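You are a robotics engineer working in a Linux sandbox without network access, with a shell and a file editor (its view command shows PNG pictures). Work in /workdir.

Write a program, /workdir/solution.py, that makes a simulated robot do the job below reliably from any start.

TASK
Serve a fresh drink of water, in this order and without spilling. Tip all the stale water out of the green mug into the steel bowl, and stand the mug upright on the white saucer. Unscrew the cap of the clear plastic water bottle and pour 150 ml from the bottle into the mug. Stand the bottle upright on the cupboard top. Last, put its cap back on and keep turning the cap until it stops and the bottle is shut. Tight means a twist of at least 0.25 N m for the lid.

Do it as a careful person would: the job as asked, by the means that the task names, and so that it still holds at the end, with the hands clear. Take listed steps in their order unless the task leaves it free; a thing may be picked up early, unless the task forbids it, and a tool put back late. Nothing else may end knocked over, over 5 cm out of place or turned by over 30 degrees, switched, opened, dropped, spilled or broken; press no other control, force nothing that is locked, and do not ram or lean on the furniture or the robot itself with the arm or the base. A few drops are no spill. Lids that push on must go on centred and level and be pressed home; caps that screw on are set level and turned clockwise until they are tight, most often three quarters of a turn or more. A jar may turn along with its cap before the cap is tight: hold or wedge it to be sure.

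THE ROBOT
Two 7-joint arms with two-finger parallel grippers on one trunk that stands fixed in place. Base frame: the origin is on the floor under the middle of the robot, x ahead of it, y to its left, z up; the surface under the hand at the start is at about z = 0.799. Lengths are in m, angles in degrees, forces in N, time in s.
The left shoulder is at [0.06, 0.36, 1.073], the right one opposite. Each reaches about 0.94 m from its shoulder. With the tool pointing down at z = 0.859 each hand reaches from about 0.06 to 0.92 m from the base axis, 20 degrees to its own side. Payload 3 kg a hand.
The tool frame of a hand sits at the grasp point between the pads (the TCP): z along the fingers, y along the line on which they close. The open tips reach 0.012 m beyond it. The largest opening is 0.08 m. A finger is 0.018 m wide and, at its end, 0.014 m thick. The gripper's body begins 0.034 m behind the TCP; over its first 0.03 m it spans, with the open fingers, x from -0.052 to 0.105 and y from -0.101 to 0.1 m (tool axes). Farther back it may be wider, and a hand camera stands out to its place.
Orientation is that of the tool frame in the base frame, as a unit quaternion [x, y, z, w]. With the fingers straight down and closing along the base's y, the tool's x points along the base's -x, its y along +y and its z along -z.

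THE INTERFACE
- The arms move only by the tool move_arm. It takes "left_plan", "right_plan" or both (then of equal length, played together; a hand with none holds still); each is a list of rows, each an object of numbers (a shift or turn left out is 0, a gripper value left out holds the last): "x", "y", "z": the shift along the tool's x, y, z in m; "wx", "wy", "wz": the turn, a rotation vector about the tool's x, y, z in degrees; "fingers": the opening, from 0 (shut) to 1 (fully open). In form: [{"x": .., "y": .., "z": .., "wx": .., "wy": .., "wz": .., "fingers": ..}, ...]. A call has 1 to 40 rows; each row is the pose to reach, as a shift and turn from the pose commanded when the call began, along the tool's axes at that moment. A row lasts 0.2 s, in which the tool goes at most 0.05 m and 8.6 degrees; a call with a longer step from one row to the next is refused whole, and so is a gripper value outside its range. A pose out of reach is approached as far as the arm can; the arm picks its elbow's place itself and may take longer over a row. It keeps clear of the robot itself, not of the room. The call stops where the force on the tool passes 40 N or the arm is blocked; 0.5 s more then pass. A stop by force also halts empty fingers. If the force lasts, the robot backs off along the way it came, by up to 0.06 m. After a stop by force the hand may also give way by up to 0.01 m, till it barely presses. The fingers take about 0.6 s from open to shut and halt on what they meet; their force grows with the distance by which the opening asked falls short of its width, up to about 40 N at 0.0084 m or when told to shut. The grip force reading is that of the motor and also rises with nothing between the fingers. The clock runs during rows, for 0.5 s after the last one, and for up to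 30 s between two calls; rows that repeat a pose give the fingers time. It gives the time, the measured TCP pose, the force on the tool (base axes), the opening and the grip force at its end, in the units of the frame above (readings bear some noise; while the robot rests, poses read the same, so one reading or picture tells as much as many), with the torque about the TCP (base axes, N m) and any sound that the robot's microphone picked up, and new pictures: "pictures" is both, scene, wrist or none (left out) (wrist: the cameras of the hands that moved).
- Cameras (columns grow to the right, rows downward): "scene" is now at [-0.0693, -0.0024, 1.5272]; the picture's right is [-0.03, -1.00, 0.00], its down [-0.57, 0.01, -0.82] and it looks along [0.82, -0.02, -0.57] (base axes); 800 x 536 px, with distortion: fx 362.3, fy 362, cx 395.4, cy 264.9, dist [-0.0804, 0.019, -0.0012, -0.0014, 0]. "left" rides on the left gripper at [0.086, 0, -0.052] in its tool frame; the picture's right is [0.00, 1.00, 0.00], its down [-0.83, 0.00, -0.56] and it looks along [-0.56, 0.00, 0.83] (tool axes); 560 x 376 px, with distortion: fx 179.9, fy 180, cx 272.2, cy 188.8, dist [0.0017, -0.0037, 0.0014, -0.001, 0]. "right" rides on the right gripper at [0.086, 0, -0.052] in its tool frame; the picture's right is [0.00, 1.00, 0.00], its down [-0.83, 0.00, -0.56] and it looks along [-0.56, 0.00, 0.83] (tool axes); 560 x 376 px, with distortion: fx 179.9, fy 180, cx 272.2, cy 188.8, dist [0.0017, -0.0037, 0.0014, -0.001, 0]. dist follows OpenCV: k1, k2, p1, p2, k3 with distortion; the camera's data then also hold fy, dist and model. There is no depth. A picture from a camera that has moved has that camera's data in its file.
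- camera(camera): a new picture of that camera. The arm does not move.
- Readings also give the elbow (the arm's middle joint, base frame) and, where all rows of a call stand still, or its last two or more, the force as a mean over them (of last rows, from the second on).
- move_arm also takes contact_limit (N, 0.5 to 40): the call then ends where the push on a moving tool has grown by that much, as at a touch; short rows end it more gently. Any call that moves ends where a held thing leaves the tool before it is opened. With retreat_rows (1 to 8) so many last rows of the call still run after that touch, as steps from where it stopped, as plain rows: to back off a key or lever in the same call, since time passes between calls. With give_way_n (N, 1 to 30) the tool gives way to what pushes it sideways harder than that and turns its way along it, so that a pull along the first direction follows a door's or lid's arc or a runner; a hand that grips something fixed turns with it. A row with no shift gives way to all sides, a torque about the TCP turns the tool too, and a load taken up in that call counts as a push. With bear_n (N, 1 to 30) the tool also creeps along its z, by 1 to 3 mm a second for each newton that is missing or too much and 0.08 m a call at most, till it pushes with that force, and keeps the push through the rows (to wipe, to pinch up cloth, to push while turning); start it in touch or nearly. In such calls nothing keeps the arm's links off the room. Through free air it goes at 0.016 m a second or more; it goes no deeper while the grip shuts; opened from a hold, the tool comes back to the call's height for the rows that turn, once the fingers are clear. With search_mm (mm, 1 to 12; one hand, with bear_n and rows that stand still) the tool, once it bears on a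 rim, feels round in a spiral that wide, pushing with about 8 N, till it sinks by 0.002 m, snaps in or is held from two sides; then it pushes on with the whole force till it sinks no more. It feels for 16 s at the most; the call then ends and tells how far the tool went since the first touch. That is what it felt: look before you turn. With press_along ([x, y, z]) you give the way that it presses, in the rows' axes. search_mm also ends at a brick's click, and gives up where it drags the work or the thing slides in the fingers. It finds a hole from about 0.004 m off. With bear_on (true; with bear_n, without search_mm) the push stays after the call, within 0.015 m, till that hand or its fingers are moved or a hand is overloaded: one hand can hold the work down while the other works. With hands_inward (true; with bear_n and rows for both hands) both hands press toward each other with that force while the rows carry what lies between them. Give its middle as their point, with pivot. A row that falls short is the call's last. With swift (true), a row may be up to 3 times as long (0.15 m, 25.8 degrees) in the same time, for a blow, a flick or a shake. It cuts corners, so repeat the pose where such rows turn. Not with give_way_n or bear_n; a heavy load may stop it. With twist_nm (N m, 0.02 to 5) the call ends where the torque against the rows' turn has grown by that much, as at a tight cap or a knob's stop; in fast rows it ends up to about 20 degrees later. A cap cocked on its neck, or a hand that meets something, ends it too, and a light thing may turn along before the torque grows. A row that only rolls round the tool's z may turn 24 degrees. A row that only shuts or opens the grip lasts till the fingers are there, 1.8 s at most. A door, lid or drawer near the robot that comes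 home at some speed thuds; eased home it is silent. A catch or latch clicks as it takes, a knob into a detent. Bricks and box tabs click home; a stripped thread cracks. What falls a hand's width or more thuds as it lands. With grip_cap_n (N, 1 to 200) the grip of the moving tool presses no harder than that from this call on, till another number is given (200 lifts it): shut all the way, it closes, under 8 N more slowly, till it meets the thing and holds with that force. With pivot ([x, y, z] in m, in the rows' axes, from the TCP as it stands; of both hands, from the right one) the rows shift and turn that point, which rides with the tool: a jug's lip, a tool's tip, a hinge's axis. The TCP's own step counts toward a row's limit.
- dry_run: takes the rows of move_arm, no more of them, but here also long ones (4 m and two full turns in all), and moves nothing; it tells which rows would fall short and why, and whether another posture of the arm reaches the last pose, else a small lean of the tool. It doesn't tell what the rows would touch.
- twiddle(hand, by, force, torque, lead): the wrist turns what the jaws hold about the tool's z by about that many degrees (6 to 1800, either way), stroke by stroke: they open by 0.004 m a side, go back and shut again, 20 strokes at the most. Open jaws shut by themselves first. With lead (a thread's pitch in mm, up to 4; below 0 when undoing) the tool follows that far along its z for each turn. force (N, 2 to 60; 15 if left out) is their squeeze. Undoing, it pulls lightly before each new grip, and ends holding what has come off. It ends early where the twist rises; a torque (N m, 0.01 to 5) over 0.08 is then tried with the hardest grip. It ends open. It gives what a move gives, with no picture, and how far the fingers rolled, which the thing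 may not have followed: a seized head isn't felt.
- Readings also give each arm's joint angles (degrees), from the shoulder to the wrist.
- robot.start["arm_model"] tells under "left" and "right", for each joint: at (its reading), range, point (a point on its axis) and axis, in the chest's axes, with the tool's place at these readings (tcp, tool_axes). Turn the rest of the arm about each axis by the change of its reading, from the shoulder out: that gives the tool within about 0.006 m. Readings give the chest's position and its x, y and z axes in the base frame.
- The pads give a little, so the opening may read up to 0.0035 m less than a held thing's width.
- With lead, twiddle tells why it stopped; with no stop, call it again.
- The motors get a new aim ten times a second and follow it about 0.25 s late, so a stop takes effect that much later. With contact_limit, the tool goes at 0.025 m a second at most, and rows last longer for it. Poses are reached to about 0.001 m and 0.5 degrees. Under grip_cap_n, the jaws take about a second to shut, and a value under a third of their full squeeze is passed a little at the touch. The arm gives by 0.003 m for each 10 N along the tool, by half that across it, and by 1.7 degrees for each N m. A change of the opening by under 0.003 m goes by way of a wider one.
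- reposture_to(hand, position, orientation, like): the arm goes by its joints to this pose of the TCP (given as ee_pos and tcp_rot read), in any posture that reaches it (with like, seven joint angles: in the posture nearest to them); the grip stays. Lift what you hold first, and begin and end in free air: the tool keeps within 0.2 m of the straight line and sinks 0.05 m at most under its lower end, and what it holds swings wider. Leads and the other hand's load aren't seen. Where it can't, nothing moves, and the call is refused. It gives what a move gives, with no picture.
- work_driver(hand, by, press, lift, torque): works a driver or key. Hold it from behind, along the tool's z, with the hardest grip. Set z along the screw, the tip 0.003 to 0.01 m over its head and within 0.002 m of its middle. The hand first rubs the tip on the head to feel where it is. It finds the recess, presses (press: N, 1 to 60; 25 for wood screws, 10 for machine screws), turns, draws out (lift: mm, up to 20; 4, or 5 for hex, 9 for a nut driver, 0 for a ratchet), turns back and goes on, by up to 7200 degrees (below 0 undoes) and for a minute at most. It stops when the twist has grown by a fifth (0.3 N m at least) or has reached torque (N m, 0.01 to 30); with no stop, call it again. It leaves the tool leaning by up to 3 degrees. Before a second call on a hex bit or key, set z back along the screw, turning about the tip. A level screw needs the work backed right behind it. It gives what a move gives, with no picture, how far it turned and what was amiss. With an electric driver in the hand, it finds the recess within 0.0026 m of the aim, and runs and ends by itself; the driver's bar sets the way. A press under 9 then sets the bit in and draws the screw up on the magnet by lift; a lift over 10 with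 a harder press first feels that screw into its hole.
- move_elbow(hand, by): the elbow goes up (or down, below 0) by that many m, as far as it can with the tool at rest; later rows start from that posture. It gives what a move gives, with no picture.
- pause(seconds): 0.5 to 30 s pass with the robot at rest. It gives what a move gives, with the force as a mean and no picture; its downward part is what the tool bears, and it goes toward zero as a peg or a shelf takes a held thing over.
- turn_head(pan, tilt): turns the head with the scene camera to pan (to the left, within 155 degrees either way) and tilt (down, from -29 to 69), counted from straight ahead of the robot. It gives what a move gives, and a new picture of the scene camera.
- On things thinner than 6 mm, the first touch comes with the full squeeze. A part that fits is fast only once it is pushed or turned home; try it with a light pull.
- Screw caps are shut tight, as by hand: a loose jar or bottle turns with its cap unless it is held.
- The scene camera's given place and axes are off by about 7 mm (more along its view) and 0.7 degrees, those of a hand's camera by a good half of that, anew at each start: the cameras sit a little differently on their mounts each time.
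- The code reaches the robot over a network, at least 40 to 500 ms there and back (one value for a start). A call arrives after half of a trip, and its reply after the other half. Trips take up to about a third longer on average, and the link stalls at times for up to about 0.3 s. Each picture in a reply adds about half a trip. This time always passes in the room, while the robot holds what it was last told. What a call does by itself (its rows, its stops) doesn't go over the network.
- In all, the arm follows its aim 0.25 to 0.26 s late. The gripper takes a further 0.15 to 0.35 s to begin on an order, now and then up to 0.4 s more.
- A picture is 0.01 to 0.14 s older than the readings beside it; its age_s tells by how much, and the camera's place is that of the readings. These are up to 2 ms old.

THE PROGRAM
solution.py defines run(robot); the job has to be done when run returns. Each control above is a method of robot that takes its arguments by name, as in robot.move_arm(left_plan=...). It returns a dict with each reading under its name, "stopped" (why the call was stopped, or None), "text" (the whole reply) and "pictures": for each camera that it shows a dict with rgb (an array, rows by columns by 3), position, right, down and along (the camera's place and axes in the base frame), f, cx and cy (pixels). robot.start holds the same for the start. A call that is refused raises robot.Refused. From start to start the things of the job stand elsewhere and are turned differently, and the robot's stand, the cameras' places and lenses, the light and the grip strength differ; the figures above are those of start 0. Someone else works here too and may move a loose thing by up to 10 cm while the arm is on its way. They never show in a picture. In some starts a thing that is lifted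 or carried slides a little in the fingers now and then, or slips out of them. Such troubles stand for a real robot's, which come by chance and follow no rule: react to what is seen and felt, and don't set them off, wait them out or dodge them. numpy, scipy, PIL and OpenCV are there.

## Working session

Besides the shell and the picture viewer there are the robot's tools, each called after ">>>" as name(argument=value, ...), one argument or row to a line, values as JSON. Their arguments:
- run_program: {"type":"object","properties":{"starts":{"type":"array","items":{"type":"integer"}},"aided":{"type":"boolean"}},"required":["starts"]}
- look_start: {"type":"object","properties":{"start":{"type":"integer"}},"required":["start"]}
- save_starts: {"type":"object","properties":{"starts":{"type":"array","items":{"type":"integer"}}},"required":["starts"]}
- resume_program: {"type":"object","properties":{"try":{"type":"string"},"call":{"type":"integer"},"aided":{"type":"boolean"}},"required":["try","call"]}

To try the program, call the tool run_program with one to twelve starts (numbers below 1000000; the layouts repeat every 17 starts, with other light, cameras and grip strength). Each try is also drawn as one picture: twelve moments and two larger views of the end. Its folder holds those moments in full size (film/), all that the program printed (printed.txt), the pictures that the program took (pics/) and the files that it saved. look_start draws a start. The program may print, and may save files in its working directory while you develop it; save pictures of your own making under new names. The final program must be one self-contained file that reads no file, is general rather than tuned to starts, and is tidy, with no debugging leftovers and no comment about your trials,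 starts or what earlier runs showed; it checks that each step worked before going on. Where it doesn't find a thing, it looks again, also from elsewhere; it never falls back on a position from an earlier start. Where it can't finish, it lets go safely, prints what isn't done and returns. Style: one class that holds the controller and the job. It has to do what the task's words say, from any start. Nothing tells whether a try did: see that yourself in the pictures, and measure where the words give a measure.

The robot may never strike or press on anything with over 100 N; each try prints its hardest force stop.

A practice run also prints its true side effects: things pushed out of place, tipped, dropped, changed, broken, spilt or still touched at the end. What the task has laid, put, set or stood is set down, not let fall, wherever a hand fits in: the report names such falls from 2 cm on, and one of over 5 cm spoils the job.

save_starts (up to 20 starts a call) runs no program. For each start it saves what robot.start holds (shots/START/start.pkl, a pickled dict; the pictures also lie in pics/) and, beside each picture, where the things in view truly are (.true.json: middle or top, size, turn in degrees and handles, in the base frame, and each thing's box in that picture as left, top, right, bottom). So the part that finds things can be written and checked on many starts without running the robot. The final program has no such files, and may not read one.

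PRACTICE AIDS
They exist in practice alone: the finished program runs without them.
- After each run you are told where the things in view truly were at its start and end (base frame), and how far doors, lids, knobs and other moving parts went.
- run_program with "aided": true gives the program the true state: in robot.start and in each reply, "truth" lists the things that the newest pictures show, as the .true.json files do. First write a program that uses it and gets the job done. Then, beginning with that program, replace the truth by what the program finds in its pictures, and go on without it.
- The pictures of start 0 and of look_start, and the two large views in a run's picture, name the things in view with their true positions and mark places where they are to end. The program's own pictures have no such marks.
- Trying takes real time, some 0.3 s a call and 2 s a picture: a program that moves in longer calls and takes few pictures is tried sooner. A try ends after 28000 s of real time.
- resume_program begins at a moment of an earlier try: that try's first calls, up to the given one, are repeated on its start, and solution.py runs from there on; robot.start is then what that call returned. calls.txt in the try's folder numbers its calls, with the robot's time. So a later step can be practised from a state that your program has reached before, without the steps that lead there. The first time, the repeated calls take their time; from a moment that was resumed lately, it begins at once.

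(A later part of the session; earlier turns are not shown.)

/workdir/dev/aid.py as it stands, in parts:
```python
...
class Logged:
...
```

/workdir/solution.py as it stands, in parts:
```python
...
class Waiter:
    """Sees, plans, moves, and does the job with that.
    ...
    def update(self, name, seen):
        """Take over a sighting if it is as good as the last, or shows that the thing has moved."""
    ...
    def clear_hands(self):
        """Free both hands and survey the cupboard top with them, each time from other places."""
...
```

View /workdir/runs/023_start115/film.png

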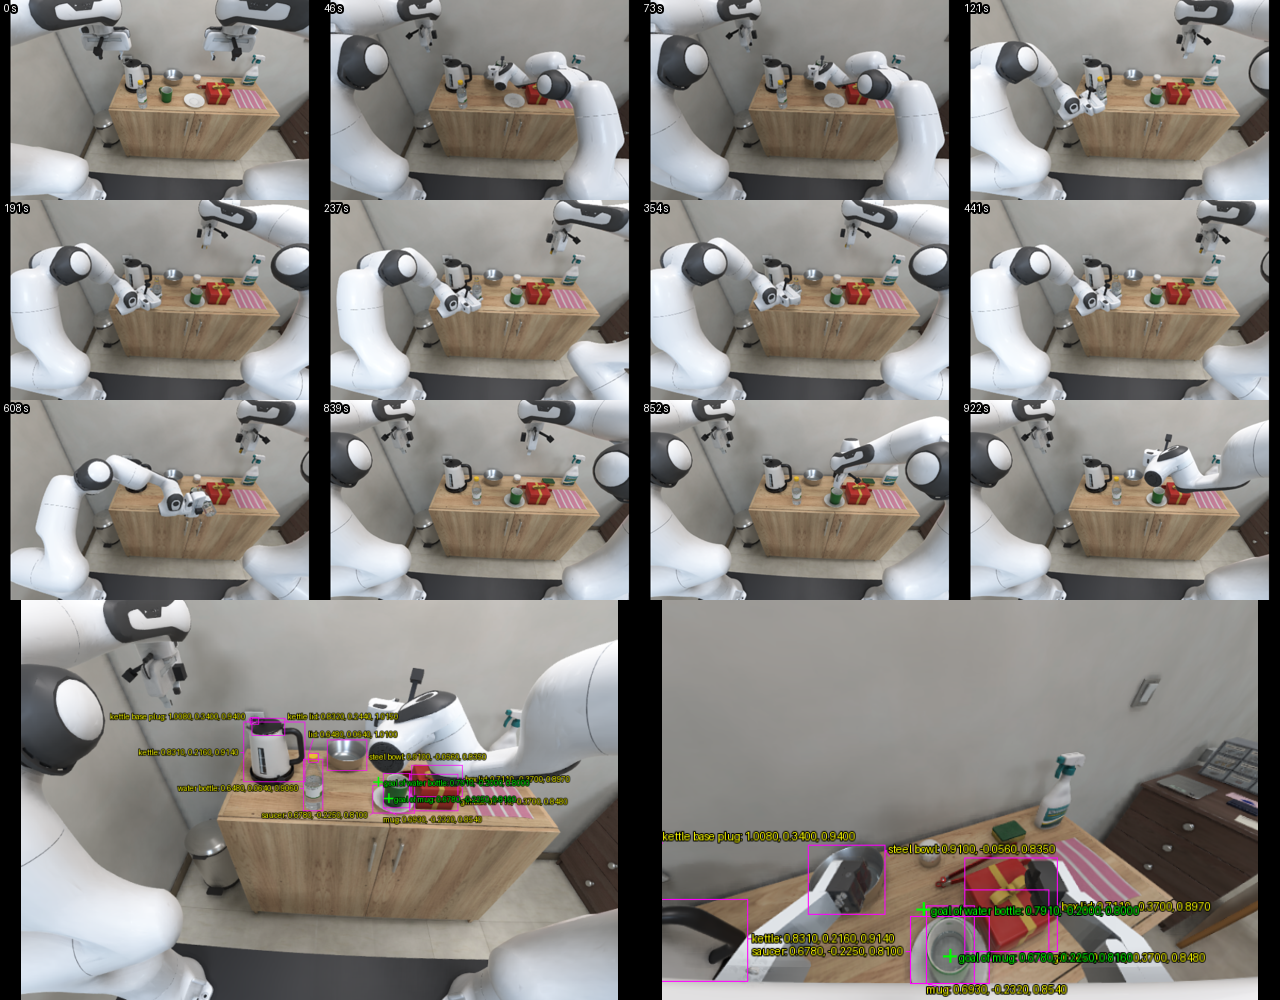

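View /workdir/runs/023_start118/film.png

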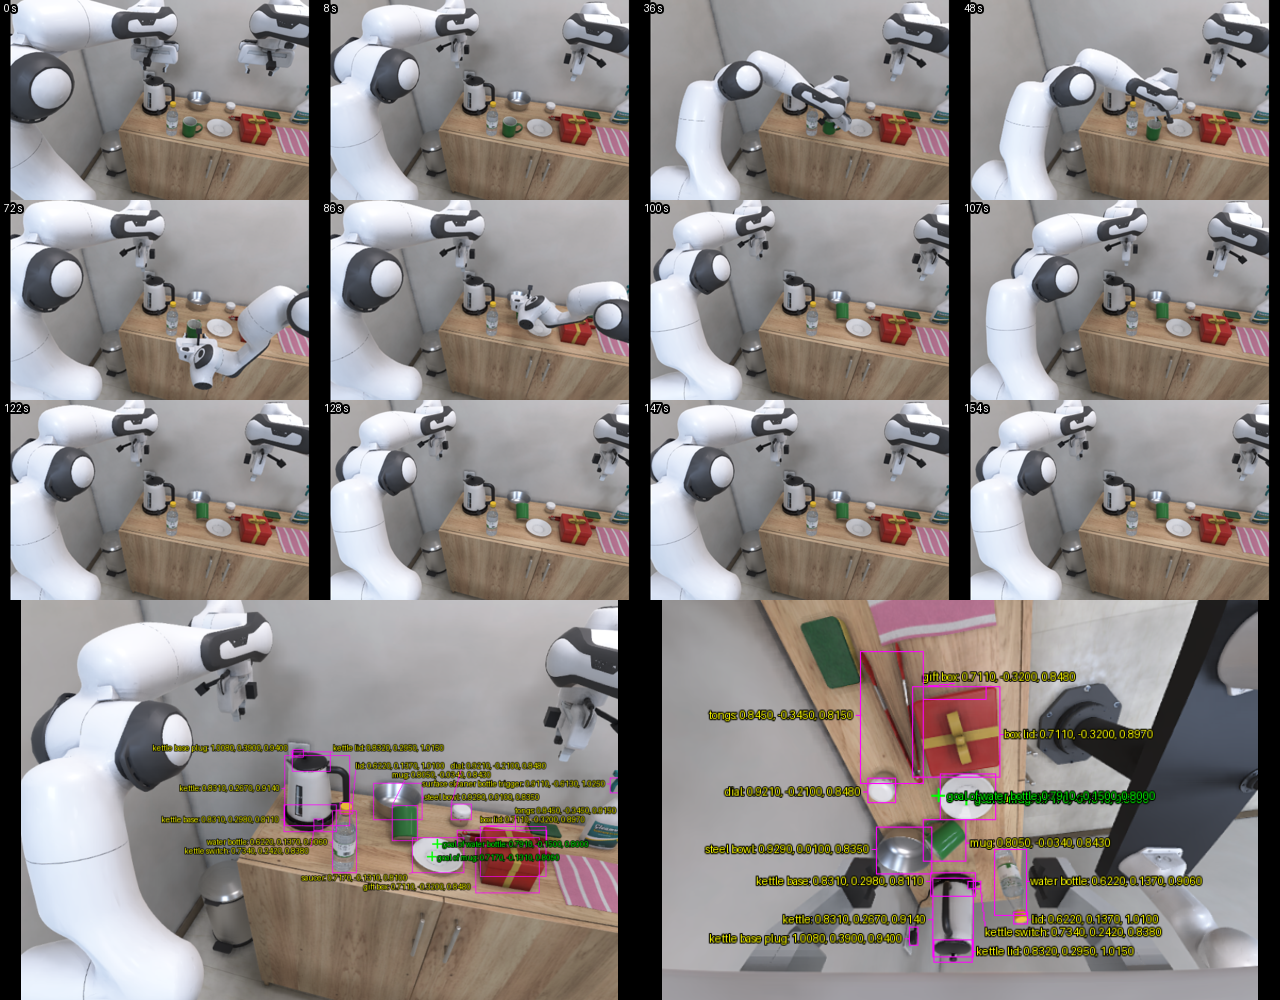

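```bash
cd /workdir/dev; python3 - <<'EOF'
import cv2,numpy as np
a=cv2.imread('../runs/023_start115/film.png'); b=cv2.imread('../runs/023_start118/film.png')
def fr(k): 
    x,y=k%4*320,k//4*200; return cv2.resize(a[y+65:y+125,x+160:x+240],None,fx=4,fy=4,interpolation=cv2.INTER_CUBIC)
top=np.hstack([fr(k) for k in (0,3,7,9)])
bot=np.hstack([cv2.resize(b[770:920,830:1030],None,fx=3.2,fy=3.2,interpolation=cv2.INTER_CUBIC),cv2.resize(a[850:1000,860:1060],None,fx=3.2,fy=3.2,interpolation=cv2.INTER_CUBIC)])
cv2.imwrite('v/z115.png',np.vstack([top,bot]))
EOF
cd /workdir; cp dev/good_v4.py solution.py; python3 - <<'EOF'
s=open('/workdir/solution.py').read()+'\n\n'+open('/workdir/dev/aid.py').read()
s+='''

def run(robot):
    robot = Logged(robot)
    robot._last.update(robot.start)
    pickle.dump(robot.start, open('start.pkl', 'wb'))
    W = robot.W = Waiter(robot)
    for k in range(4):
        W.clear_hands()
        print({n: p.round(4) for n, p in W.places.items() if n in ('mug', 'saucer')})
'''
open('/workdir/solution.py','w').write(s)
EOF
```

```text
(no output)
```

View /workdir/dev/v/z115.png

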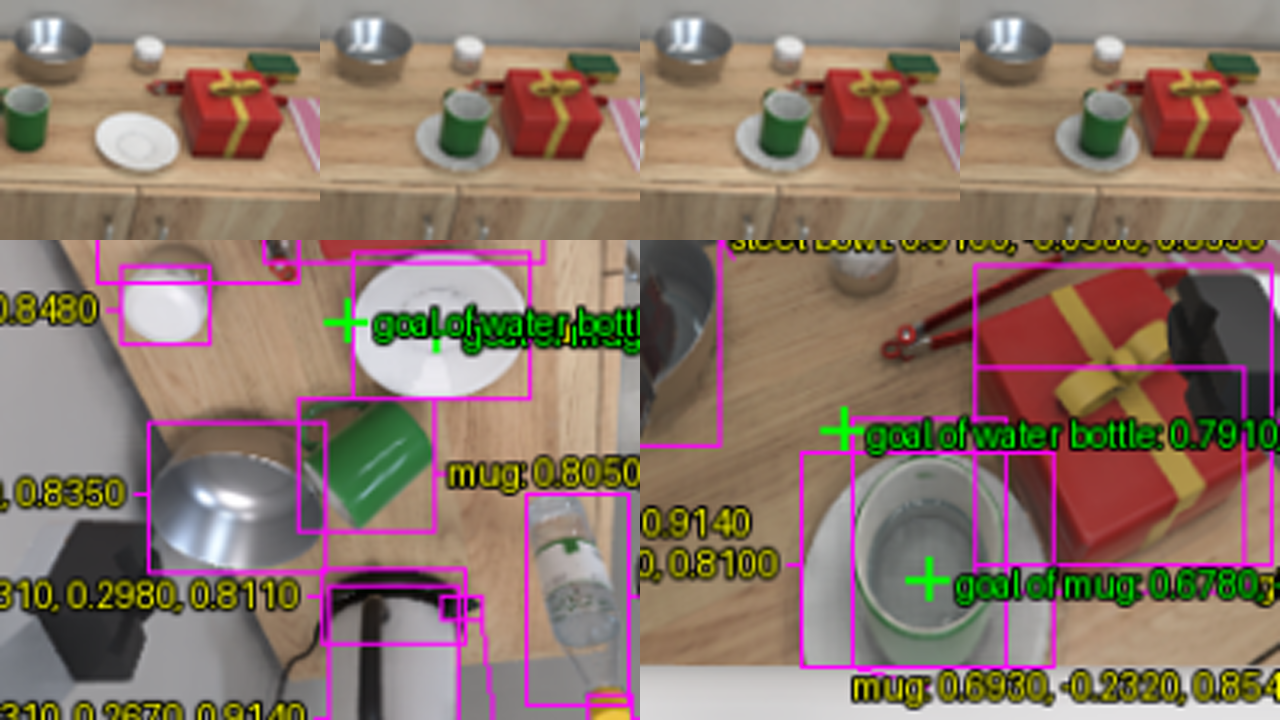

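>>> resume_program(
  try="023_start115",
  call=49,
  aided=true,
)

```text
start 115: the program ran to its end; ended at 121 s after 24 calls; force stops 0; side effects: none; picture: runs/024_start115/film.png
truly, at the start (base frame, m): mug middle [0.692, 0.008, 0.847], turned 47.0 degrees; steel bowl middle [0.91, -0.056, 0.835], turned -165.0 degrees; saucer middle [0.667, -0.206, 0.81], turned 180.0 degrees; water bottle middle [0.607, 0.159, 0.906], turned 10.0 degrees; cupboard top top [0.791, -0.2, 0.8], turned -90.0 degrees; lid middle [0.607, 0.159, 1.01], turned 10.0 degrees; kettle lid middle [0.832, 0.244, 1.015], turned to -0.0 degrees (shut 0.0, open 82.0); box lid middle [0.711, -0.37, 0.897], turned -90.0 degrees
truly, at the end (base frame, m): mug middle [0.685, -0.206, 0.854], turned 16.0 degrees; steel bowl middle [0.91, -0.056, 0.835], turned -165.0 degrees; saucer middle [0.667, -0.206, 0.81], turned 180.0 degrees; water bottle middle [0.607, 0.159, 0.906], turned 10.0 degrees; cupboard top top [0.791, -0.2, 0.8], turned -90.0 degrees; kettle lid middle [0.832, 0.244, 1.015], turned to -0.0 degrees (shut 0.0, open 82.0); box lid middle [0.711, -0.37, 0.897], turned -90.0 degrees; lid middle [0.607, 0.159, 1.01], turned 10.0 degrees; gift box middle [0.711, -0.37, 0.848], turned -90.0 degrees; kettle middle [0.831, 0.216, 0.914], turned -90.0 degrees; dial middle [0.921, -0.26, 0.848], turned to 0.0 degrees (shut 0.0, open 355.0); kettle base plug middle [1.008, 0.34, 0.94], turned -90.0 degrees
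truly, parts that move: kettle lid turns from 0 (shut) to 82 (open) degrees: -0 at the start, -0 to -0 on the way, -0 at the end; dial turns from 0 (shut) to 355 (open) degrees: 0 at the start, 0 to 0 on the way, 0 at the end; kettle switch turns from 0 (shut) to 14 (open) degrees: 0 at the start, 0 to 0 on the way, 0 at the end; left cupboard door turns from 0 (shut) to 108 (open) degrees: 0 at the start, 0 to 0 on the way, 0 at the end; surface cleaner bottle trigger turns from 0 (shut) to 20 (open) degrees: -0 at the start, -0 to -0 on the way, -0 at the end
{'mug': array([ 0.6694, -0.2296,  0.    , 18.    ]), 'saucer': array([ 0.6657, -0.2081,  0.    ,  0.    ])}
{'mug': array([  0.6687,  -0.2314,   0.    , -51.    ]), 'saucer': array([ 0.6667, -0.207 ,  0.    ,  0.    ])}
{'mug': array([ 0.668 , -0.2257,  0.006 , 15.    ]), 'saucer': array([ 0.6664, -0.2081,  0.    ,  0.    ])}
{'mug': array([  0.6701,  -0.232 ,   0.    , -51.    ]), 'saucer': array([ 0.6661, -0.2076,  0.    ,  0.    ])}
```

```bash
cd /workdir; cp dev/good_v4.py solution.py; ls runs | tail -1
```

```text
024_start115
```

```bash
cd /workdir/dev; wc -l job.py sight1.py ../solution.py; cat job.py
```

```text
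  1154 job.py
   287 sight1.py
  1440 ../solution.py
  2881 total
"""Serve a fresh drink of water with a two-armed robot."""
import itertools
import math
from types import SimpleNamespace

import cv2
import numpy as np
from scipy.ndimage import binary_closing, binary_opening, find_objects, gaussian_filter1d, label, maximum_filter
from scipy.spatial.transform import Rotation

TABLE = 0.80                # height of the cupboard top
HIGH = 1.2                  # a tool this high is clear of all that stands there
LOOKOUTS = ((0.68, 0.06, 0.27), (0.72, 0.06, 0.4), (0.78, -0.02, 0.2), (0.66, 0.12, 0.34))    # x, y, hands aside
PAST_CAP = 0.27             # from farther aside, the cap in a hand hides what it watches
ROW_TIME = 0.2
NEWTON_PER_ML = 0.00981
DRINK_ML = 150
ENOUGH_ML = 138             # less than this is topped up
DRIBBLE_ML = 2              # what still runs out while the bottle is raised again
TIGHT_NM = 0.5
ATTEMPTS = 10
OTHER = {'left': 'right', 'right': 'left'}
OUTWARD = {'left': 1, 'right': -1}
CAMERAS = ('left', 'right', 'scene')
LOOSE = ('mug', 'bottle', 'saucer', 'bowl')

# Things as upright cylinders: offset along the heading, radius, height.
SHAPES = {
    'mug': [(0, 0.040, 0.095), (0.052, 0.012, 0.087), (0.066, 0.012, 0.087)],
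    'bottle': [(0, 0.033, 0.15), (0, 0.024, 0.18), (0, 0.017, 0.216)],
    'bowl': [(0, 0.082, 0.071)],
    'saucer': [(0, 0.075, 0.02)],
    'kettle': [(0, 0.115, 0.05), (0, 0.085, 0.24), (0.09, 0.022, 0.205), (0.12, 0.022, 0.205)],
}
LIPS = {'mug': (0.039, 0.095), 'bottle': (0.012, 0.213)}    # radius, height
CAP_SEAT = np.array([0, 0, 0.203, 0])       # the tight cap's edge above the bottle's foot
SQUEEZES = {'mug': (200, 0.004), 'bottle': (33, 0.008)}     # most grip force, and how far the width may be off
MOST_SLIDE = {'mug': 0.009, 'bottle': 0.014}    # beyond this the thing is gripped anew
UNSEEN_SLIDE = {'mug': 0.0, 'bottle': 0.04}     # the slide to reckon with when its mark is out of sight
WELL = 0.006                # height of the saucer's well
ML_PER_DEGREE = 23          # what the bottle gives for each further degree of tilt
WEIGHING_ML = 16            # scatter of a weighing that lasts one second

# What the cameras go by: the rims of flat things (material, radius, height),
# the curves of handles (material, radii, heights), the least fit that counts,
# and the outline of an open finger's pad in a plane across the hand camera's view.
RIMS = {'saucer': ('plain', 0.0755, 0.02), 'bowl': ('plain', 0.081, 0.0685), 'kettle': ('dark', 0.058, 0.214)}
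HANDLES = {
    'mug': ('green', (0.05, 0.06, 0.068, 0.072, 0.071, 0.066, 0.058),
            (0.081, 0.079, 0.072, 0.06, 0.048, 0.037, 0.027)),
    'kettle': ('dark', (0.09, 0.105, 0.122, 0.124, 0.124, 0.11), (0.198, 0.195, 0.17, 0.13, 0.09, 0.063)),
}
LEAST_FIT = {'mug': 0.3, 'saucer': 0.3, 'bowl': 0.25, 'kettle': 0.3, 'cap': 0.5,
             'label': 0.4, 'label top': 0.11, 'neck': 0.12}
THIN = ('label', 'label top', 'neck')       # marks that are fine lines
PAD = np.array([(0.0391, 0.0302), (0.0494, 0.0302), (0.0567, 0.044),
                (0.0501, 0.0544), (0.0417, 0.0544), (0.0367, 0.04)])
PAD_DEPTH = 0.095

# Carried things and the hand as spheres: x, y, z, radius.
RING = [(math.cos(a), math.sin(a)) for a in np.arange(10) * math.pi / 5]
LOADS = {
    'mug': [(0, 0, 0.039, 0.039), (0, 0, 0.056, 0.039)]
    + [(0.06, 0, z, 0.016) for z in (0.03, 0.05, 0.07)]
    + [(0.038 * c, 0.038 * s, z, 0.002) for c, s in RING for z in (0.002, 0.093)],
    'bottle': [(0, 0, z, 0.032) for z in (0.032, 0.06, 0.09, 0.12)]
    + [(0, 0, 0.15, 0.025), (0, 0, 0.175, 0.019), (0, 0, 0.198, 0.015)]
    + [(0.03 * c, 0.03 * s, 0.002, 0.002) for c, s in RING],
    'cap': [(0, 0, 0.008, 0.016)],
}
HAND = (
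    [(0, y, -0.064, 0.03) for y in np.linspace(-0.072, 0.072, 7)]
    + [(x, y, -0.048, 0.015) for x in (-0.008, 0.008) for y in (-0.088, 0.088)]
    + [(-0.032, 0, -0.05, 0.02), (-0.032, 0, -0.075, 0.02)]
    + [(0.09, 0, -0.06, 0.03), (0.05, 0, -0.075, 0.02)]
    + [(0, 0, z, 0.046) for z in (-0.125, -0.16, -0.2, -0.24)]
    + [(0, y, -0.125, 0.028) for y in (-0.065, 0.065)]
)
FINGER = [(0.007, 0.003, 0.010), (0.011, -0.014, 0.012), (0.016, -0.028, 0.013)]


def shift(x=0.0, y=0.0, z=0.0):
    pose = np.eye(4)
    pose[:3, 3] = x, y, z
    return pose


def turn(axis, degrees):
    pose = np.eye(4)
    pose[:3, :3] = Rotation.from_euler(axis, degrees, degrees=True).as_matrix()
    return pose


def frame(place):
    """Upright frames for places: x, y, height above the cupboard top, heading."""
    place = np.asarray(place, float)
    angle = np.radians(place[..., 3])
    poses = np.zeros(place.shape[:-1] + (4, 4))
    poses[..., 0, 0] = poses[..., 1, 1] = np.cos(angle)
    poses[..., 1, 0] = np.sin(angle)
    poses[..., 0, 1] = -np.sin(angle)
    poses[..., 2, 2] = poses[..., 3, 3] = 1
    poses[..., :3, 3] = place[..., :3] + (0, 0, TABLE)
    return poses


def toward(degrees):
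    return np.stack([np.cos(np.radians(degrees)), np.sin(np.radians(degrees))], -1)


def bearing(vector):
    return np.degrees(np.arctan2(vector[..., 1], vector[..., 0]))


def wrap(degrees):
    return (degrees + 180) % 360 - 180


def ramp(values, low, high):
    return np.clip((values - low) / (high - low), 0, 1)


def lattice(reach, step):
    """Offsets out to that reach along x, y and z."""
    counts = np.round(np.divide(reach, step))
    return np.stack(np.meshgrid(*[np.arange(-n, n + 1) * step for n in counts], indexing='ij'), -1)


def climb(rate, centre, reach, step):
    """The point near the centre that rates highest, found on ever finer lattices."""
    while step > 0.0002:
        points = centre + lattice(reach, step).reshape(-1, 3)
        centre = points[rate(points, step).argmax()]
        reach, step = 1.5 * step * np.sign(reach), step / 2
    return centre


SIDEWAYS = turn('y', 90) @ turn('z', 180)       # fingers ahead, camera on top
DOWNWARD = turn('y', 180)                       # fingers down, camera behind
MUG_GRIP = shift(-0.007, 0, 0.07) @ turn('y', 3) @ SIDEWAYS
BOTTLE_GRIP = shift(-0.001, 0, 0.07) @ SIDEWAYS
LIFT = np.array([0, 0, 0.025, 0])               # how high things are carried
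CAP_GRIP = shift(0, 0, 0.013) @ DOWNWARD


class Waiter:
    """Sees, plans, moves, and does the job with that.

    A step that does not work raises RuntimeError; the job then frees the
    hands, looks again and goes on from what it finds.
    """

    def __init__(self, robot):
        self.robot = robot
        self.readings = dict(robot.start)
        self.arms = {hand: self.arm_model(hand) for hand in OTHER}
        self.holds = {hand: self.hold(DOWNWARD) for hand in OTHER}
        self.places = {}        # thing: x, y, height of its foot, heading
        self.fixtures = [(0.8, 0, 0.3, 0.8, 0, TABLE + 0.27)]       # further obstacles, the cupboard first
        self.front = None       # x of the cupboard's front edge
        self.random = np.random.default_rng(0)
        self.mug_emptied = False
        self.poured = 0.0
        self.full = None        # weight of the open bottle before the pour
        self.cap = 'tight'      # or 'loose', or 'off'
        self.doubts = {}        # thing: covariance of its x and y
        self.lookouts = itertools.cycle(LOOKOUTS)
        self.aside = None       # how far to the side of a spot a hand stands to watch it
        self.opened = None      # how cap and bottle stood when they parted
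        self.mounts = {}        # camera: how far it sits from its given place
        self.woods = {}         # camera: the colour of the cupboard top in its pictures
        self.overview = None    # the views and obstacles of the last survey

    # ------------------------------------------------------------ kinematics

    def arm_model(self, hand):
        model = self.robot.start['arm_model'][hand]
        chest = np.array(self.robot.start['chest position'])
        axes = np.array(model['axis']) / np.linalg.norm(model['axis'], axis=1)[:, None]
        cross = np.cross(np.eye(3), axes[:, None])
        tool = shift(*(chest + model['tcp']))
        tool[:3, :3] = Rotation.from_matrix(np.transpose(model['tool_axes'])).as_matrix()
        low, high = np.radians(model['range']).T
        return SimpleNamespace(zero=np.radians(model['at']), axes=axes, cross=cross, tool=tool,
                               points=chest + model['point'], low=low, high=high)

    def shoulder(self, hand):
        return self.arms[hand].points[0, :2]

    def wrist(self, hand, poses):
        """About where the wrist is at these tool poses, counted from the shoulder."""
        return (poses @ shift(z=-0.21))[..., :3, 3] - self.arms[hand].points[0]

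    def forward(self, hand, joints):
        """Tool poses, joint axes and joint places for many postures at once."""
        arm = self.arms[hand]
        angle = (joints - arm.zero)[..., None, None]
        turns = np.eye(3) + np.sin(angle) * arm.cross + (1 - np.cos(angle)) * (arm.cross @ arm.cross)
        links = np.tile(np.eye(4), (len(joints), 7, 1, 1))
        links[..., :3, :3] = turns
        links[..., :3, 3] = arm.points - (turns @ arm.points[..., None])[..., 0]
        for k in range(1, 7):
            links[:, k] = links[:, k - 1] @ links[:, k]
        axes = (links[..., :3, :3] @ arm.axes[..., None])[..., 0]
        points = (links[..., :3, :3] @ arm.points[..., None])[..., 0] + links[..., :3, 3]
        return links[:, 6] @ arm.tool, axes, points

    def solve(self, hand, pose, joints, rounds):
        """Least joint motion to a pose, as the arm does it; also which postures got there."""
        arm = self.arms[hand]
        for _ in range(rounds):
            tools, axes, points = self.forward(hand, joints)
            twist = tools[:, :3, :3] @ pose[:3, :3].T
            spin = (twist - twist.swapaxes(1, 2))[:, (1, 2, 0), (2, 0, 1)]
            error = np.hstack([pose[:3, 3] - tools[:, :3, 3], 0.15 * spin])
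            size = np.linalg.norm(error, axis=1) + (np.trace(twist, axis1=1, axis2=2) < 1) * 0.1
            if size.max() < 0.0003:
                break
            jacobian = np.concatenate([np.cross(axes, tools[:, None, :3, 3] - points), 0.3 * axes], 2)
            damping = (1e-5 + 0.1 * size ** 2)[:, None, None] * np.eye(6)
            step = jacobian @ np.linalg.solve(jacobian.swapaxes(1, 2) @ jacobian + damping, error[..., None])
            joints = np.clip(joints + step[..., 0], arm.low, arm.high)
        return joints, size < 0.002

    def arm_spheres(self, hand, joints):
        _, axes, points = self.forward(hand, joints)
        elbow, wrist, plate = points[:, 3], points[:, 4], -OUTWARD[hand] * axes[:, 5]
        forearm = [wrist + share * (elbow - wrist) for share in (0, 0.25, 0.5, 0.75, 1)]
        centres = forearm + [wrist + 0.075 * plate, forearm[1] + 0.06 * plate, (wrist + points[:, 6]) / 2]
        return np.stack(centres, 1), np.array([0.06, 0.06, 0.06, 0.065, 0.085, 0.055, 0.045, 0.05])

    # ------------------------------------------------------------- clearance

    @staticmethod
    def hold(grip, opening=0.08, name=None, heading=0.0):
        """How a hand stands to a frame, and the thing in that frame that it carries, if any."""
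        fingers = [(0, side * (opening / 2 + y), z, r) for y, z, r in FINGER for side in (-1, 1)]
        load = None
        if name:
            load = np.array(LOADS[name])
            seen = np.linalg.inv(grip) @ turn('z', heading)
            load[:, :3] = load[:, :3] @ seen[:3, :3].T + seen[:3, 3]
        return SimpleNamespace(grip=grip, opening=opening, name=name, heading=heading,
                               spheres=np.array(HAND + fingers), load=load, lifted=False, seat=None, slide=0.0)

    def body(self, hand, loaded=True):
        """An arm, its hand and its load as they stand: centres and radii of spheres."""
        links, radii = self.arm_spheres(hand, self.joints(hand))
        spheres = self.hold(DOWNWARD, self.width(hand)).spheres
        if loaded and self.holds[hand].name:
            spheres = np.vstack([spheres, self.holds[hand].load])
        return np.vstack([links[0], self.centres(self.pose(hand), spheres)]), np.r_[radii, spheres[:, 3]]

    def blocks(self, ignore=()):
        """Obstacles as rounded boxes: x, y, half length, half width, rounding, top."""
        blocks = list(self.fixtures)
        for name, (x, y, foot, heading) in self.places.items():
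            if name in SHAPES and name not in ignore:
                blocks += [(*((x, y) + offset * toward(heading)), 0, 0, radius, TABLE + foot + height)
                           for offset, radius, height in SHAPES[name]]
        return np.array(blocks)

    @staticmethod
    def centres(poses, spheres):
        return spheres[:, :3] @ poses[..., :3, :3].swapaxes(-1, -2) + poses[..., None, :3, 3]

    @staticmethod
    def gap(centres, radii, blocks):
        x, y, z = (centres[..., None, k] for k in range(3))
        beside = np.hypot(np.maximum(np.abs(x - blocks[:, 0]) - blocks[:, 2], 0),
                          np.maximum(np.abs(y - blocks[:, 1]) - blocks[:, 3], 0)) - blocks[:, 4]
        above = z - blocks[:, 5]
        apart = np.hypot(np.maximum(beside, 0), np.maximum(above, 0)) + np.minimum(np.maximum(beside, above), 0)
        return (apart.min(-1) - radii).min(-1)

    def clearance(self, poses, hold, ignore=()):
        """Free space round the hand and its load at each tool pose. The load may stand."""
        blocks = self.blocks((*ignore, hold.name))
        blocks[0, 5] -= 0.01
        gap = self.gap(self.centres(poses, hold.spheres), hold.spheres[:, 3], blocks)
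        if hold.name:
            blocks[0, 5] -= 0.02
            gap = np.minimum(gap, self.gap(self.centres(poses, hold.load), hold.load[:, 3], blocks))
        return gap

    @staticmethod
    def crowding(gap):
        return (np.maximum(0.03 - gap, 0) / 0.03) ** 2

    def strain(self, hand, poses, joints, ignore=()):
        """For each starting posture, how hard the arm finds a path; infinite if it cannot follow."""
        arm, blocks, spheres = self.arms[hand], self.blocks(ignore), self.holds[hand].spheres
        others, other_radii = self.body(OTHER[hand], loaded=False)
        costs, alive = np.full(len(joints), np.inf), np.arange(len(joints))
        worst = np.zeros(len(joints))
        for pose in self.spread(poses, 0.04, 12):
            joints, reached = self.solve(hand, pose, joints, 8)
            centres, radii = self.arm_spheres(hand, joints)
            apart = np.linalg.norm(centres[:, :, None] - others, axis=-1) - other_radii - radii[:, None]
            hands = np.linalg.norm(self.centres(pose, spheres)[:, None] - others, axis=-1) \
                - other_radii - spheres[:, 3:]
            gap = np.minimum(self.gap(centres, radii, blocks), np.minimum(apart.min((1, 2)), hands.min()) - 0.01)
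            margin = np.degrees(np.minimum(joints - arm.low, arm.high - joints).min(1))
            elbow = centres[:, 4] - arm.points[0]
< truncated lines 310-841 >
...       if not plan:
                    raise RuntimeError('the mug still cannot be gripped from the side')
            if plan:
                self.take(plan, 0.078)
                self.lift(hand)
                return hand
        raise RuntimeError('there is no room to grip the mug')

    def empty_mug(self, hand):
        """Tip the mug far over above the bowl, and check by its weight that nothing is left."""
        self.look([OTHER[hand]])
        pour = self.carry_to(hand, 'bowl', self.mug_pours)
        self.follow(hand, pour[1:7])
        self.follow(hand, pour[7:], rate=12, batch=10)
        weights = [self.weigh(hand, 3)]
        while len(weights) < 2 or weights[-1] < weights[-2] - 0.25:
            weights.append(self.weigh(hand, 3))
        self.follow(hand, pour[-2::-1])
        self.mug_emptied = True

    def mug_is_on_saucer(self):
        return np.linalg.norm(self.places['mug'][:2] - self.places['saucer'][:2]) < 0.02

    def serve_mug(self):
        hand = self.take_mug()
        if not self.mug_emptied:
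            self.empty_mug(hand)
            self.watch(OTHER[hand], self.places['saucer'])
        descent = self.carry_to(hand, 'saucer', self.saucer_paths)
        self.follow(hand, [shift(z=0.025) @ descent[-1]])
        self.set_down(hand, WELL)
        self.let_go(hand)
        if not (self.look(OTHER, 'mug') and self.mug_is_on_saucer()):
            raise RuntimeError('the mug does not stand on the saucer')
        self.rise(hand)

    # ------------------------------------------------------------ the bottle

    def bottle_costs(self, places):
        """How well the left hand can grip the bottle at these places and headings."""
        gaps = self.approach_gap(places, BOTTLE_GRIP, 0.08, 'bottle')
        swings = wrap(bearing(places[:, :2] - self.shoulder('left')) - places[:, 3])
        return np.where(gaps > 0.008, self.crowding(gaps) + ((swings - 25) / 70) ** 2, np.inf)

    def work_places(self):
        """Places where the left hand can hold the bottle and the right reaches its cap, best first."""
        bottle = self.places['bottle']
        spots, room = self.spots('bottle')
        spots, room = np.vstack([bottle[:2], spots]), np.r_[0.03, room]
        headings = np.arange(-70, 1, 10.0)
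        places = np.array([(*spot, 0, heading) for spot in spots for heading in headings])
        reach = np.linalg.norm(places[:, :2] - self.shoulder('right'), axis=1)
        costs = self.bottle_costs(places) + np.repeat(self.crowding(room - 0.015), len(headings)) \
            + 30 * np.maximum(reach - 0.73, 0) + np.linalg.norm(places[:, :2] - bottle[:2], axis=1) \
            + 2 * (places[:, 1] < self.places['mug'][1])
        costs[reach > 0.778] = np.inf
        return [places[k] for k in np.argsort(costs)[:12:3] if costs[k] < np.inf]

    def bottle_pours(self, hand, hold):
        """Paths of the bottle from upright before the mug to level with its lip over the mug."""
        mug = self.places['mug'][:2]
        for swing in (35, 20, 50, 5):
            heading = bearing(mug - self.shoulder(hand)) - swing
            yield self.tipping(hold, mug - 0.013 * toward(heading + 90), heading, 1, np.arange(0, 91, 5), sweep=0.14)

    def plan_bottle_grip(self):
        """A grip on the bottle for the left hand, with the place to open it at."""
        def planner(place, work):
            there = self.route('left', hold, place + LIFT, work + LIFT)
            onward = self.route('left', hold, work + LIFT, self.place_of(pour[0], hold))
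            if there is None or onward is None:
                return None
            path = [*there, frame(work) @ hold.grip, *onward, *pour]
            plan = self.plan_take('left', 'bottle', BOTTLE_GRIP, 0.08, place[3], path)
            if plan:
                plan.work = work
            return plan

        hold = self.hold(BOTTLE_GRIP, 0.06, 'bottle')
        pour = next(self.bottle_pours('left', hold))
        places = np.stack(np.broadcast_arrays(*self.places['bottle'][:3], np.arange(-90, 41, 10.0)), 1)
        options = [(cost + 0.1 * rank, place, work) for rank, work in enumerate(self.work_places())
                   for cost, place in zip(self.bottle_costs(places), places)]
        plan = self.cheapest(planner, options, 10)
        if plan is None:
            raise RuntimeError('there is no room to grip the bottle')
        return plan

    def stand_bottle(self, place):
        """Stand the bottle at that place, let it settle, and hold it there."""
        self.put_down('left', place)
        self.release('left')
        self.holds['left'] = self.hold(BOTTLE_GRIP)
        self.move('left', [frame(self.places['bottle']) @ BOTTLE_GRIP], speed=0.05)
        self.close('left', 'bottle', 0.06)

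    def hold_bottle(self):
        """Have the left hand hold the bottle, standing where the right reaches its cap."""
        if self.carried('bottle'):
            return
        self.watch('right', (self.places['bottle'] + self.places['mug']) / 2)
        plan = self.plan_bottle_grip()
        self.take(plan, 0.06)
        if np.linalg.norm(plan.work[:2] - plan.place[:2]) > 0.001:
            self.lift('left')
            self.stand_bottle(plan.work)

    def come_down(self, place, turning=0):
        """Bring the right hand to a place over the bottle, in a posture that lets it turn that far."""
        hold = self.holds['right']
        self.rise('right')
        entry = frame(self.overhead('right', hold, place)) @ hold.grip
        poses = [frame(place - (0, 0, 0.03, angle)) @ hold.grip for angle in range(0, turning + 1, 90)]
        joints, strain = self.best_posture('right', [entry, *poses], ['bottle'])
        if strain == np.inf:
            raise RuntimeError('the right hand does not reach the top of the bottle')
        self.reposture('right', entry, joints)
        self.travel('right', place)

    def grip_cap(self):
        """Close the right hand on the cap of the held bottle."""
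        place = np.r_[self.places['bottle'][:3], 45] + CAP_SEAT
        self.holds['right'] = self.hold(CAP_GRIP, 0.06)
        self.come_down(place + (0, 0, 0.035, 0))
        seen = self.bottle_top()
        if seen is None:
            raise RuntimeError('the cap is not to be seen on the bottle')
        place[:2] = (place[:2] + seen) / 2
        self.follow('right', [frame(place + LIFT) @ CAP_GRIP])
        self.move('right', [frame(place) @ CAP_GRIP], speed=0.025, contact_limit=5)
        if abs(self.grip('right', 0) - 0.031) > 0.003:
            raise RuntimeError('the fingers did not close on the cap')

    def unscrew(self):
        """Take the cap off the bottle and keep it in the right hand."""
        self.hold_bottle()
        self.grip_cap()
        self.cap = 'loose'
        for _ in range(3):
            reply = self.call('twiddle', hand='right', by=-720, force=40, lead=-3, torque=2)
            parting = self.place('right')
            if 'come off' in (reply['stopped'] or '') and self.lift_cap():
                self.opened = SimpleNamespace(cap=parting, bottle=self.places['bottle'], neck=self.bottle_top())
                return
        raise RuntimeError('the cap does not come off')

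    def lift_cap(self):
        """Pull the gripped cap up gently; whether it came free of the bottle."""
        pose = self.pose('right')
        if self.move('right', [shift(z=0.03) @ pose], speed=0.015, contact_limit=8):
            self.cap, self.holds['right'] = 'off', self.hold(CAP_GRIP, 0.031, 'cap')
            self.check_load('right')
            return True
        self.cap, self.holds['right'] = 'loose', self.hold(CAP_GRIP, 0.06)
        self.move('right', [pose], speed=0.01)
        return False

    def weigh_bottle(self):
        """Find how much has left the lifted bottle since it was first weighed."""
        weight = self.weigh('left', 60)
        self.reseat('left')
        self.full = self.full or weight
        self.poured = (self.full - weight) / NEWTON_PER_ML

    def pour(self, path):
        """Tilt on along the path in steps, weighing the bottle after each, until the drink is poured."""
        tilt, doubt = 72.5 + self.poured / ML_PER_DEGREE, 0.0
        for _ in range(25):
            missing = DRINK_ML - DRIBBLE_ML - self.poured
            if missing < 3 or tilt > 89:
                break
            step = min(missing, 0.5 * missing + 3, 50) / ML_PER_DEGREE
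            self.follow('left', [path[round(min((tilt + step) / 90, 1) * (len(path) - 1))]], rate=5, speed=0.03)
            self.weigh('left', 5)
            gain, tilt = max(self.lean('left') - tilt, 0) * ML_PER_DEGREE, max(self.lean('left'), tilt)
            expected, doubt = self.poured + gain, doubt + (0.4 * gain + 1) ** 2
            seconds = 4 if expected < DRINK_ML - 60 else 12 if expected < DRINK_ML - 30 else 30
            weighed = (self.full - self.weigh('left', seconds)) / NEWTON_PER_ML
            trust = doubt / (doubt + WEIGHING_ML ** 2 / seconds)
            self.poured, doubt = expected + trust * (weighed - expected), doubt * (1 - trust)

    def fill_mug(self):
        """Pour the drink, and stand the bottle where it was."""
        self.hold_bottle()
        self.watch('right', self.places['mug'])
        self.look(['right'], 'mug')
        self.lift('left')
        self.weigh_bottle()
        for _ in range(3):
            path = self.carry_to('left', 'mug', self.bottle_pours)
            self.follow('left', path[1:14], rate=20)
            ready = self.undisturbed('left', 'mug')
            if ready and self.mug_is_on_saucer():
                self.pour(self.spread(path, 1, 0.05))
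            self.follow('left', path[13::-1], rate=20, batch=12)
            if ready:
                break
        self.weigh_bottle()
        print(f'By its weight, the bottle has given {self.poured:.0f} ml.')
        self.stand_bottle(self.places['bottle'])

    def seat_cap(self, place):
        """Lower the cap on to the neck, feeling for it if it stays on the rim; whether it sits."""
        self.follow('right', [frame(place + (0, 0, 0.01, 0)) @ CAP_GRIP], speed=0.05)
        touched = not self.move('right', [frame(place - (0, 0, 0.014, 0)) @ CAP_GRIP], speed=0.01, contact_limit=4)
        if self.place('right')[2] > place[2] + 0.002:
            self.call('move_arm', right_plan=[{}] * 5, bear_n=8, search_mm=6)
        return touched and self.place('right')[2] < place[2] + 0.002

    def replace_cap(self):
        """Set the cap on the bottle and turn it into the thread without letting go."""
        if not self.carried('cap'):
            raise RuntimeError('the cap is lost')
        self.hold_bottle()
        opened = self.opened
        place = opened.cap + (self.places['bottle'] - opened.bottle) * (1, 1, 0, 0)
        self.come_down(place + (0, 0, 0.03, 0), 270)
        neck = self.bottle_top()
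        if neck is not None and opened.neck is not None:
            place[:2] = opened.cap[:2] + neck - opened.neck
        if self.seat_cap(place):
            self.start_thread()
        if not self.lift_cap():
            self.turn_tight()

    def start_thread(self):
        """Turn the seated cap while pressing it down; turn it back if it jams early."""
        start = self.pose('right')
        for quarter in range(3):
            rows = [{'wz': 10.0 * k} for k in range(1, 10)]
            if self.call('move_arm', right_plan=rows, bear_n=6, twist_nm=0.3)['stopped']:
                if quarter == 0:
                    self.move('right', [start])
                return

    def turn_tight(self):
        """Turn the gripped cap until it stops at the twist asked for."""
        for _ in range(2):
            reply = self.call('twiddle', hand='right', by=720, force=30, lead=3, torque=TIGHT_NM)
            if 'rose to the torque' in (reply['stopped'] or ''):
                self.cap = 'tight'
                return
        raise RuntimeError('the cap does not become tight')

    def tighten(self):
        self.hold_bottle()
        self.grip_cap()
        self.turn_tight()

    # --------------------------------------------------------------- the job

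    def free_hand(self, hand):
        """Put down what the hand holds, unless it is the cap of the open bottle, and raise the hand."""
        hold = self.holds[hand]
        if hold.lifted:
            self.level(hand)
            self.put_down(hand, self.places[hold.name] - (0, 0, 0, hold.heading))
        if self.is_low(hand) and not (hold.name == 'cap' and self.lift_cap()):
            self.let_go(hand)
        self.rise(hand)

    def level(self, hand):
        """Bring a tilted load upright, clear of what it was held over."""
        if self.lean(hand) > 5:
            upright = frame(self.place(hand)) @ self.holds[hand].grip
            upright[:3, 3] = self.pose(hand)[:3, 3] + (0, 0, 0.03)
            self.follow(hand, [upright])

    def next_step(self):
        mug_stands = self.mug_emptied and self.mug_is_on_saucer()
        if mug_stands and self.poured < ENOUGH_ML:
            return self.fill_mug if self.cap == 'off' else self.unscrew
        if self.cap != 'tight':
            return self.replace_cap if self.cap == 'off' else self.tighten
        if any(map(self.is_low, OTHER)):
            return self.clear_hands
        return None if mug_stands else self.serve_mug

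    def clear_hands(self):
        """Free both hands and survey the cupboard top with them, each time from other places."""
        *lookout, self.aside = next(self.lookouts)
        self.call('pause', seconds=0.5)
        for hand in ('right', 'left'):
            self.free_hand(hand)
            self.watch(hand, lookout)
        self.survey()

    def do_job(self):
        for _ in range(ATTEMPTS):
            try:
                self.clear_hands()
                for step in itertools.islice(iter(self.next_step, None), 12):
                    step()
                if self.next_step() is None:
                    return
            except RuntimeError as trouble:
                print('Trouble:', trouble)
        self.give_up()

    def give_up(self):
        for hand in ('right', 'left'):
            try:
                self.free_hand(hand)
                if self.holds[hand].name:
                    spots, room = self.spots('mug')
                    self.put_down(hand, np.r_[spots[room.argmax()], self.place(hand)[2:]])
                    self.let_go(hand)
                    self.rise(hand)
            except RuntimeError as trouble:
                print('Trouble:', trouble)
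        undone = {'the mug is not emptied': not self.mug_emptied,
                  'the mug is not on the saucer': not (self.overview and self.mug_is_on_saucer()),
                  'the drink is not poured': self.poured < ENOUGH_ML,
                  'the bottle is not shut': self.cap != 'tight'}
        print('Not done:', '; '.join(what for what, so in undone.items() if so) or 'the last check')


def run(robot):
    Waiter(robot).do_job()
```

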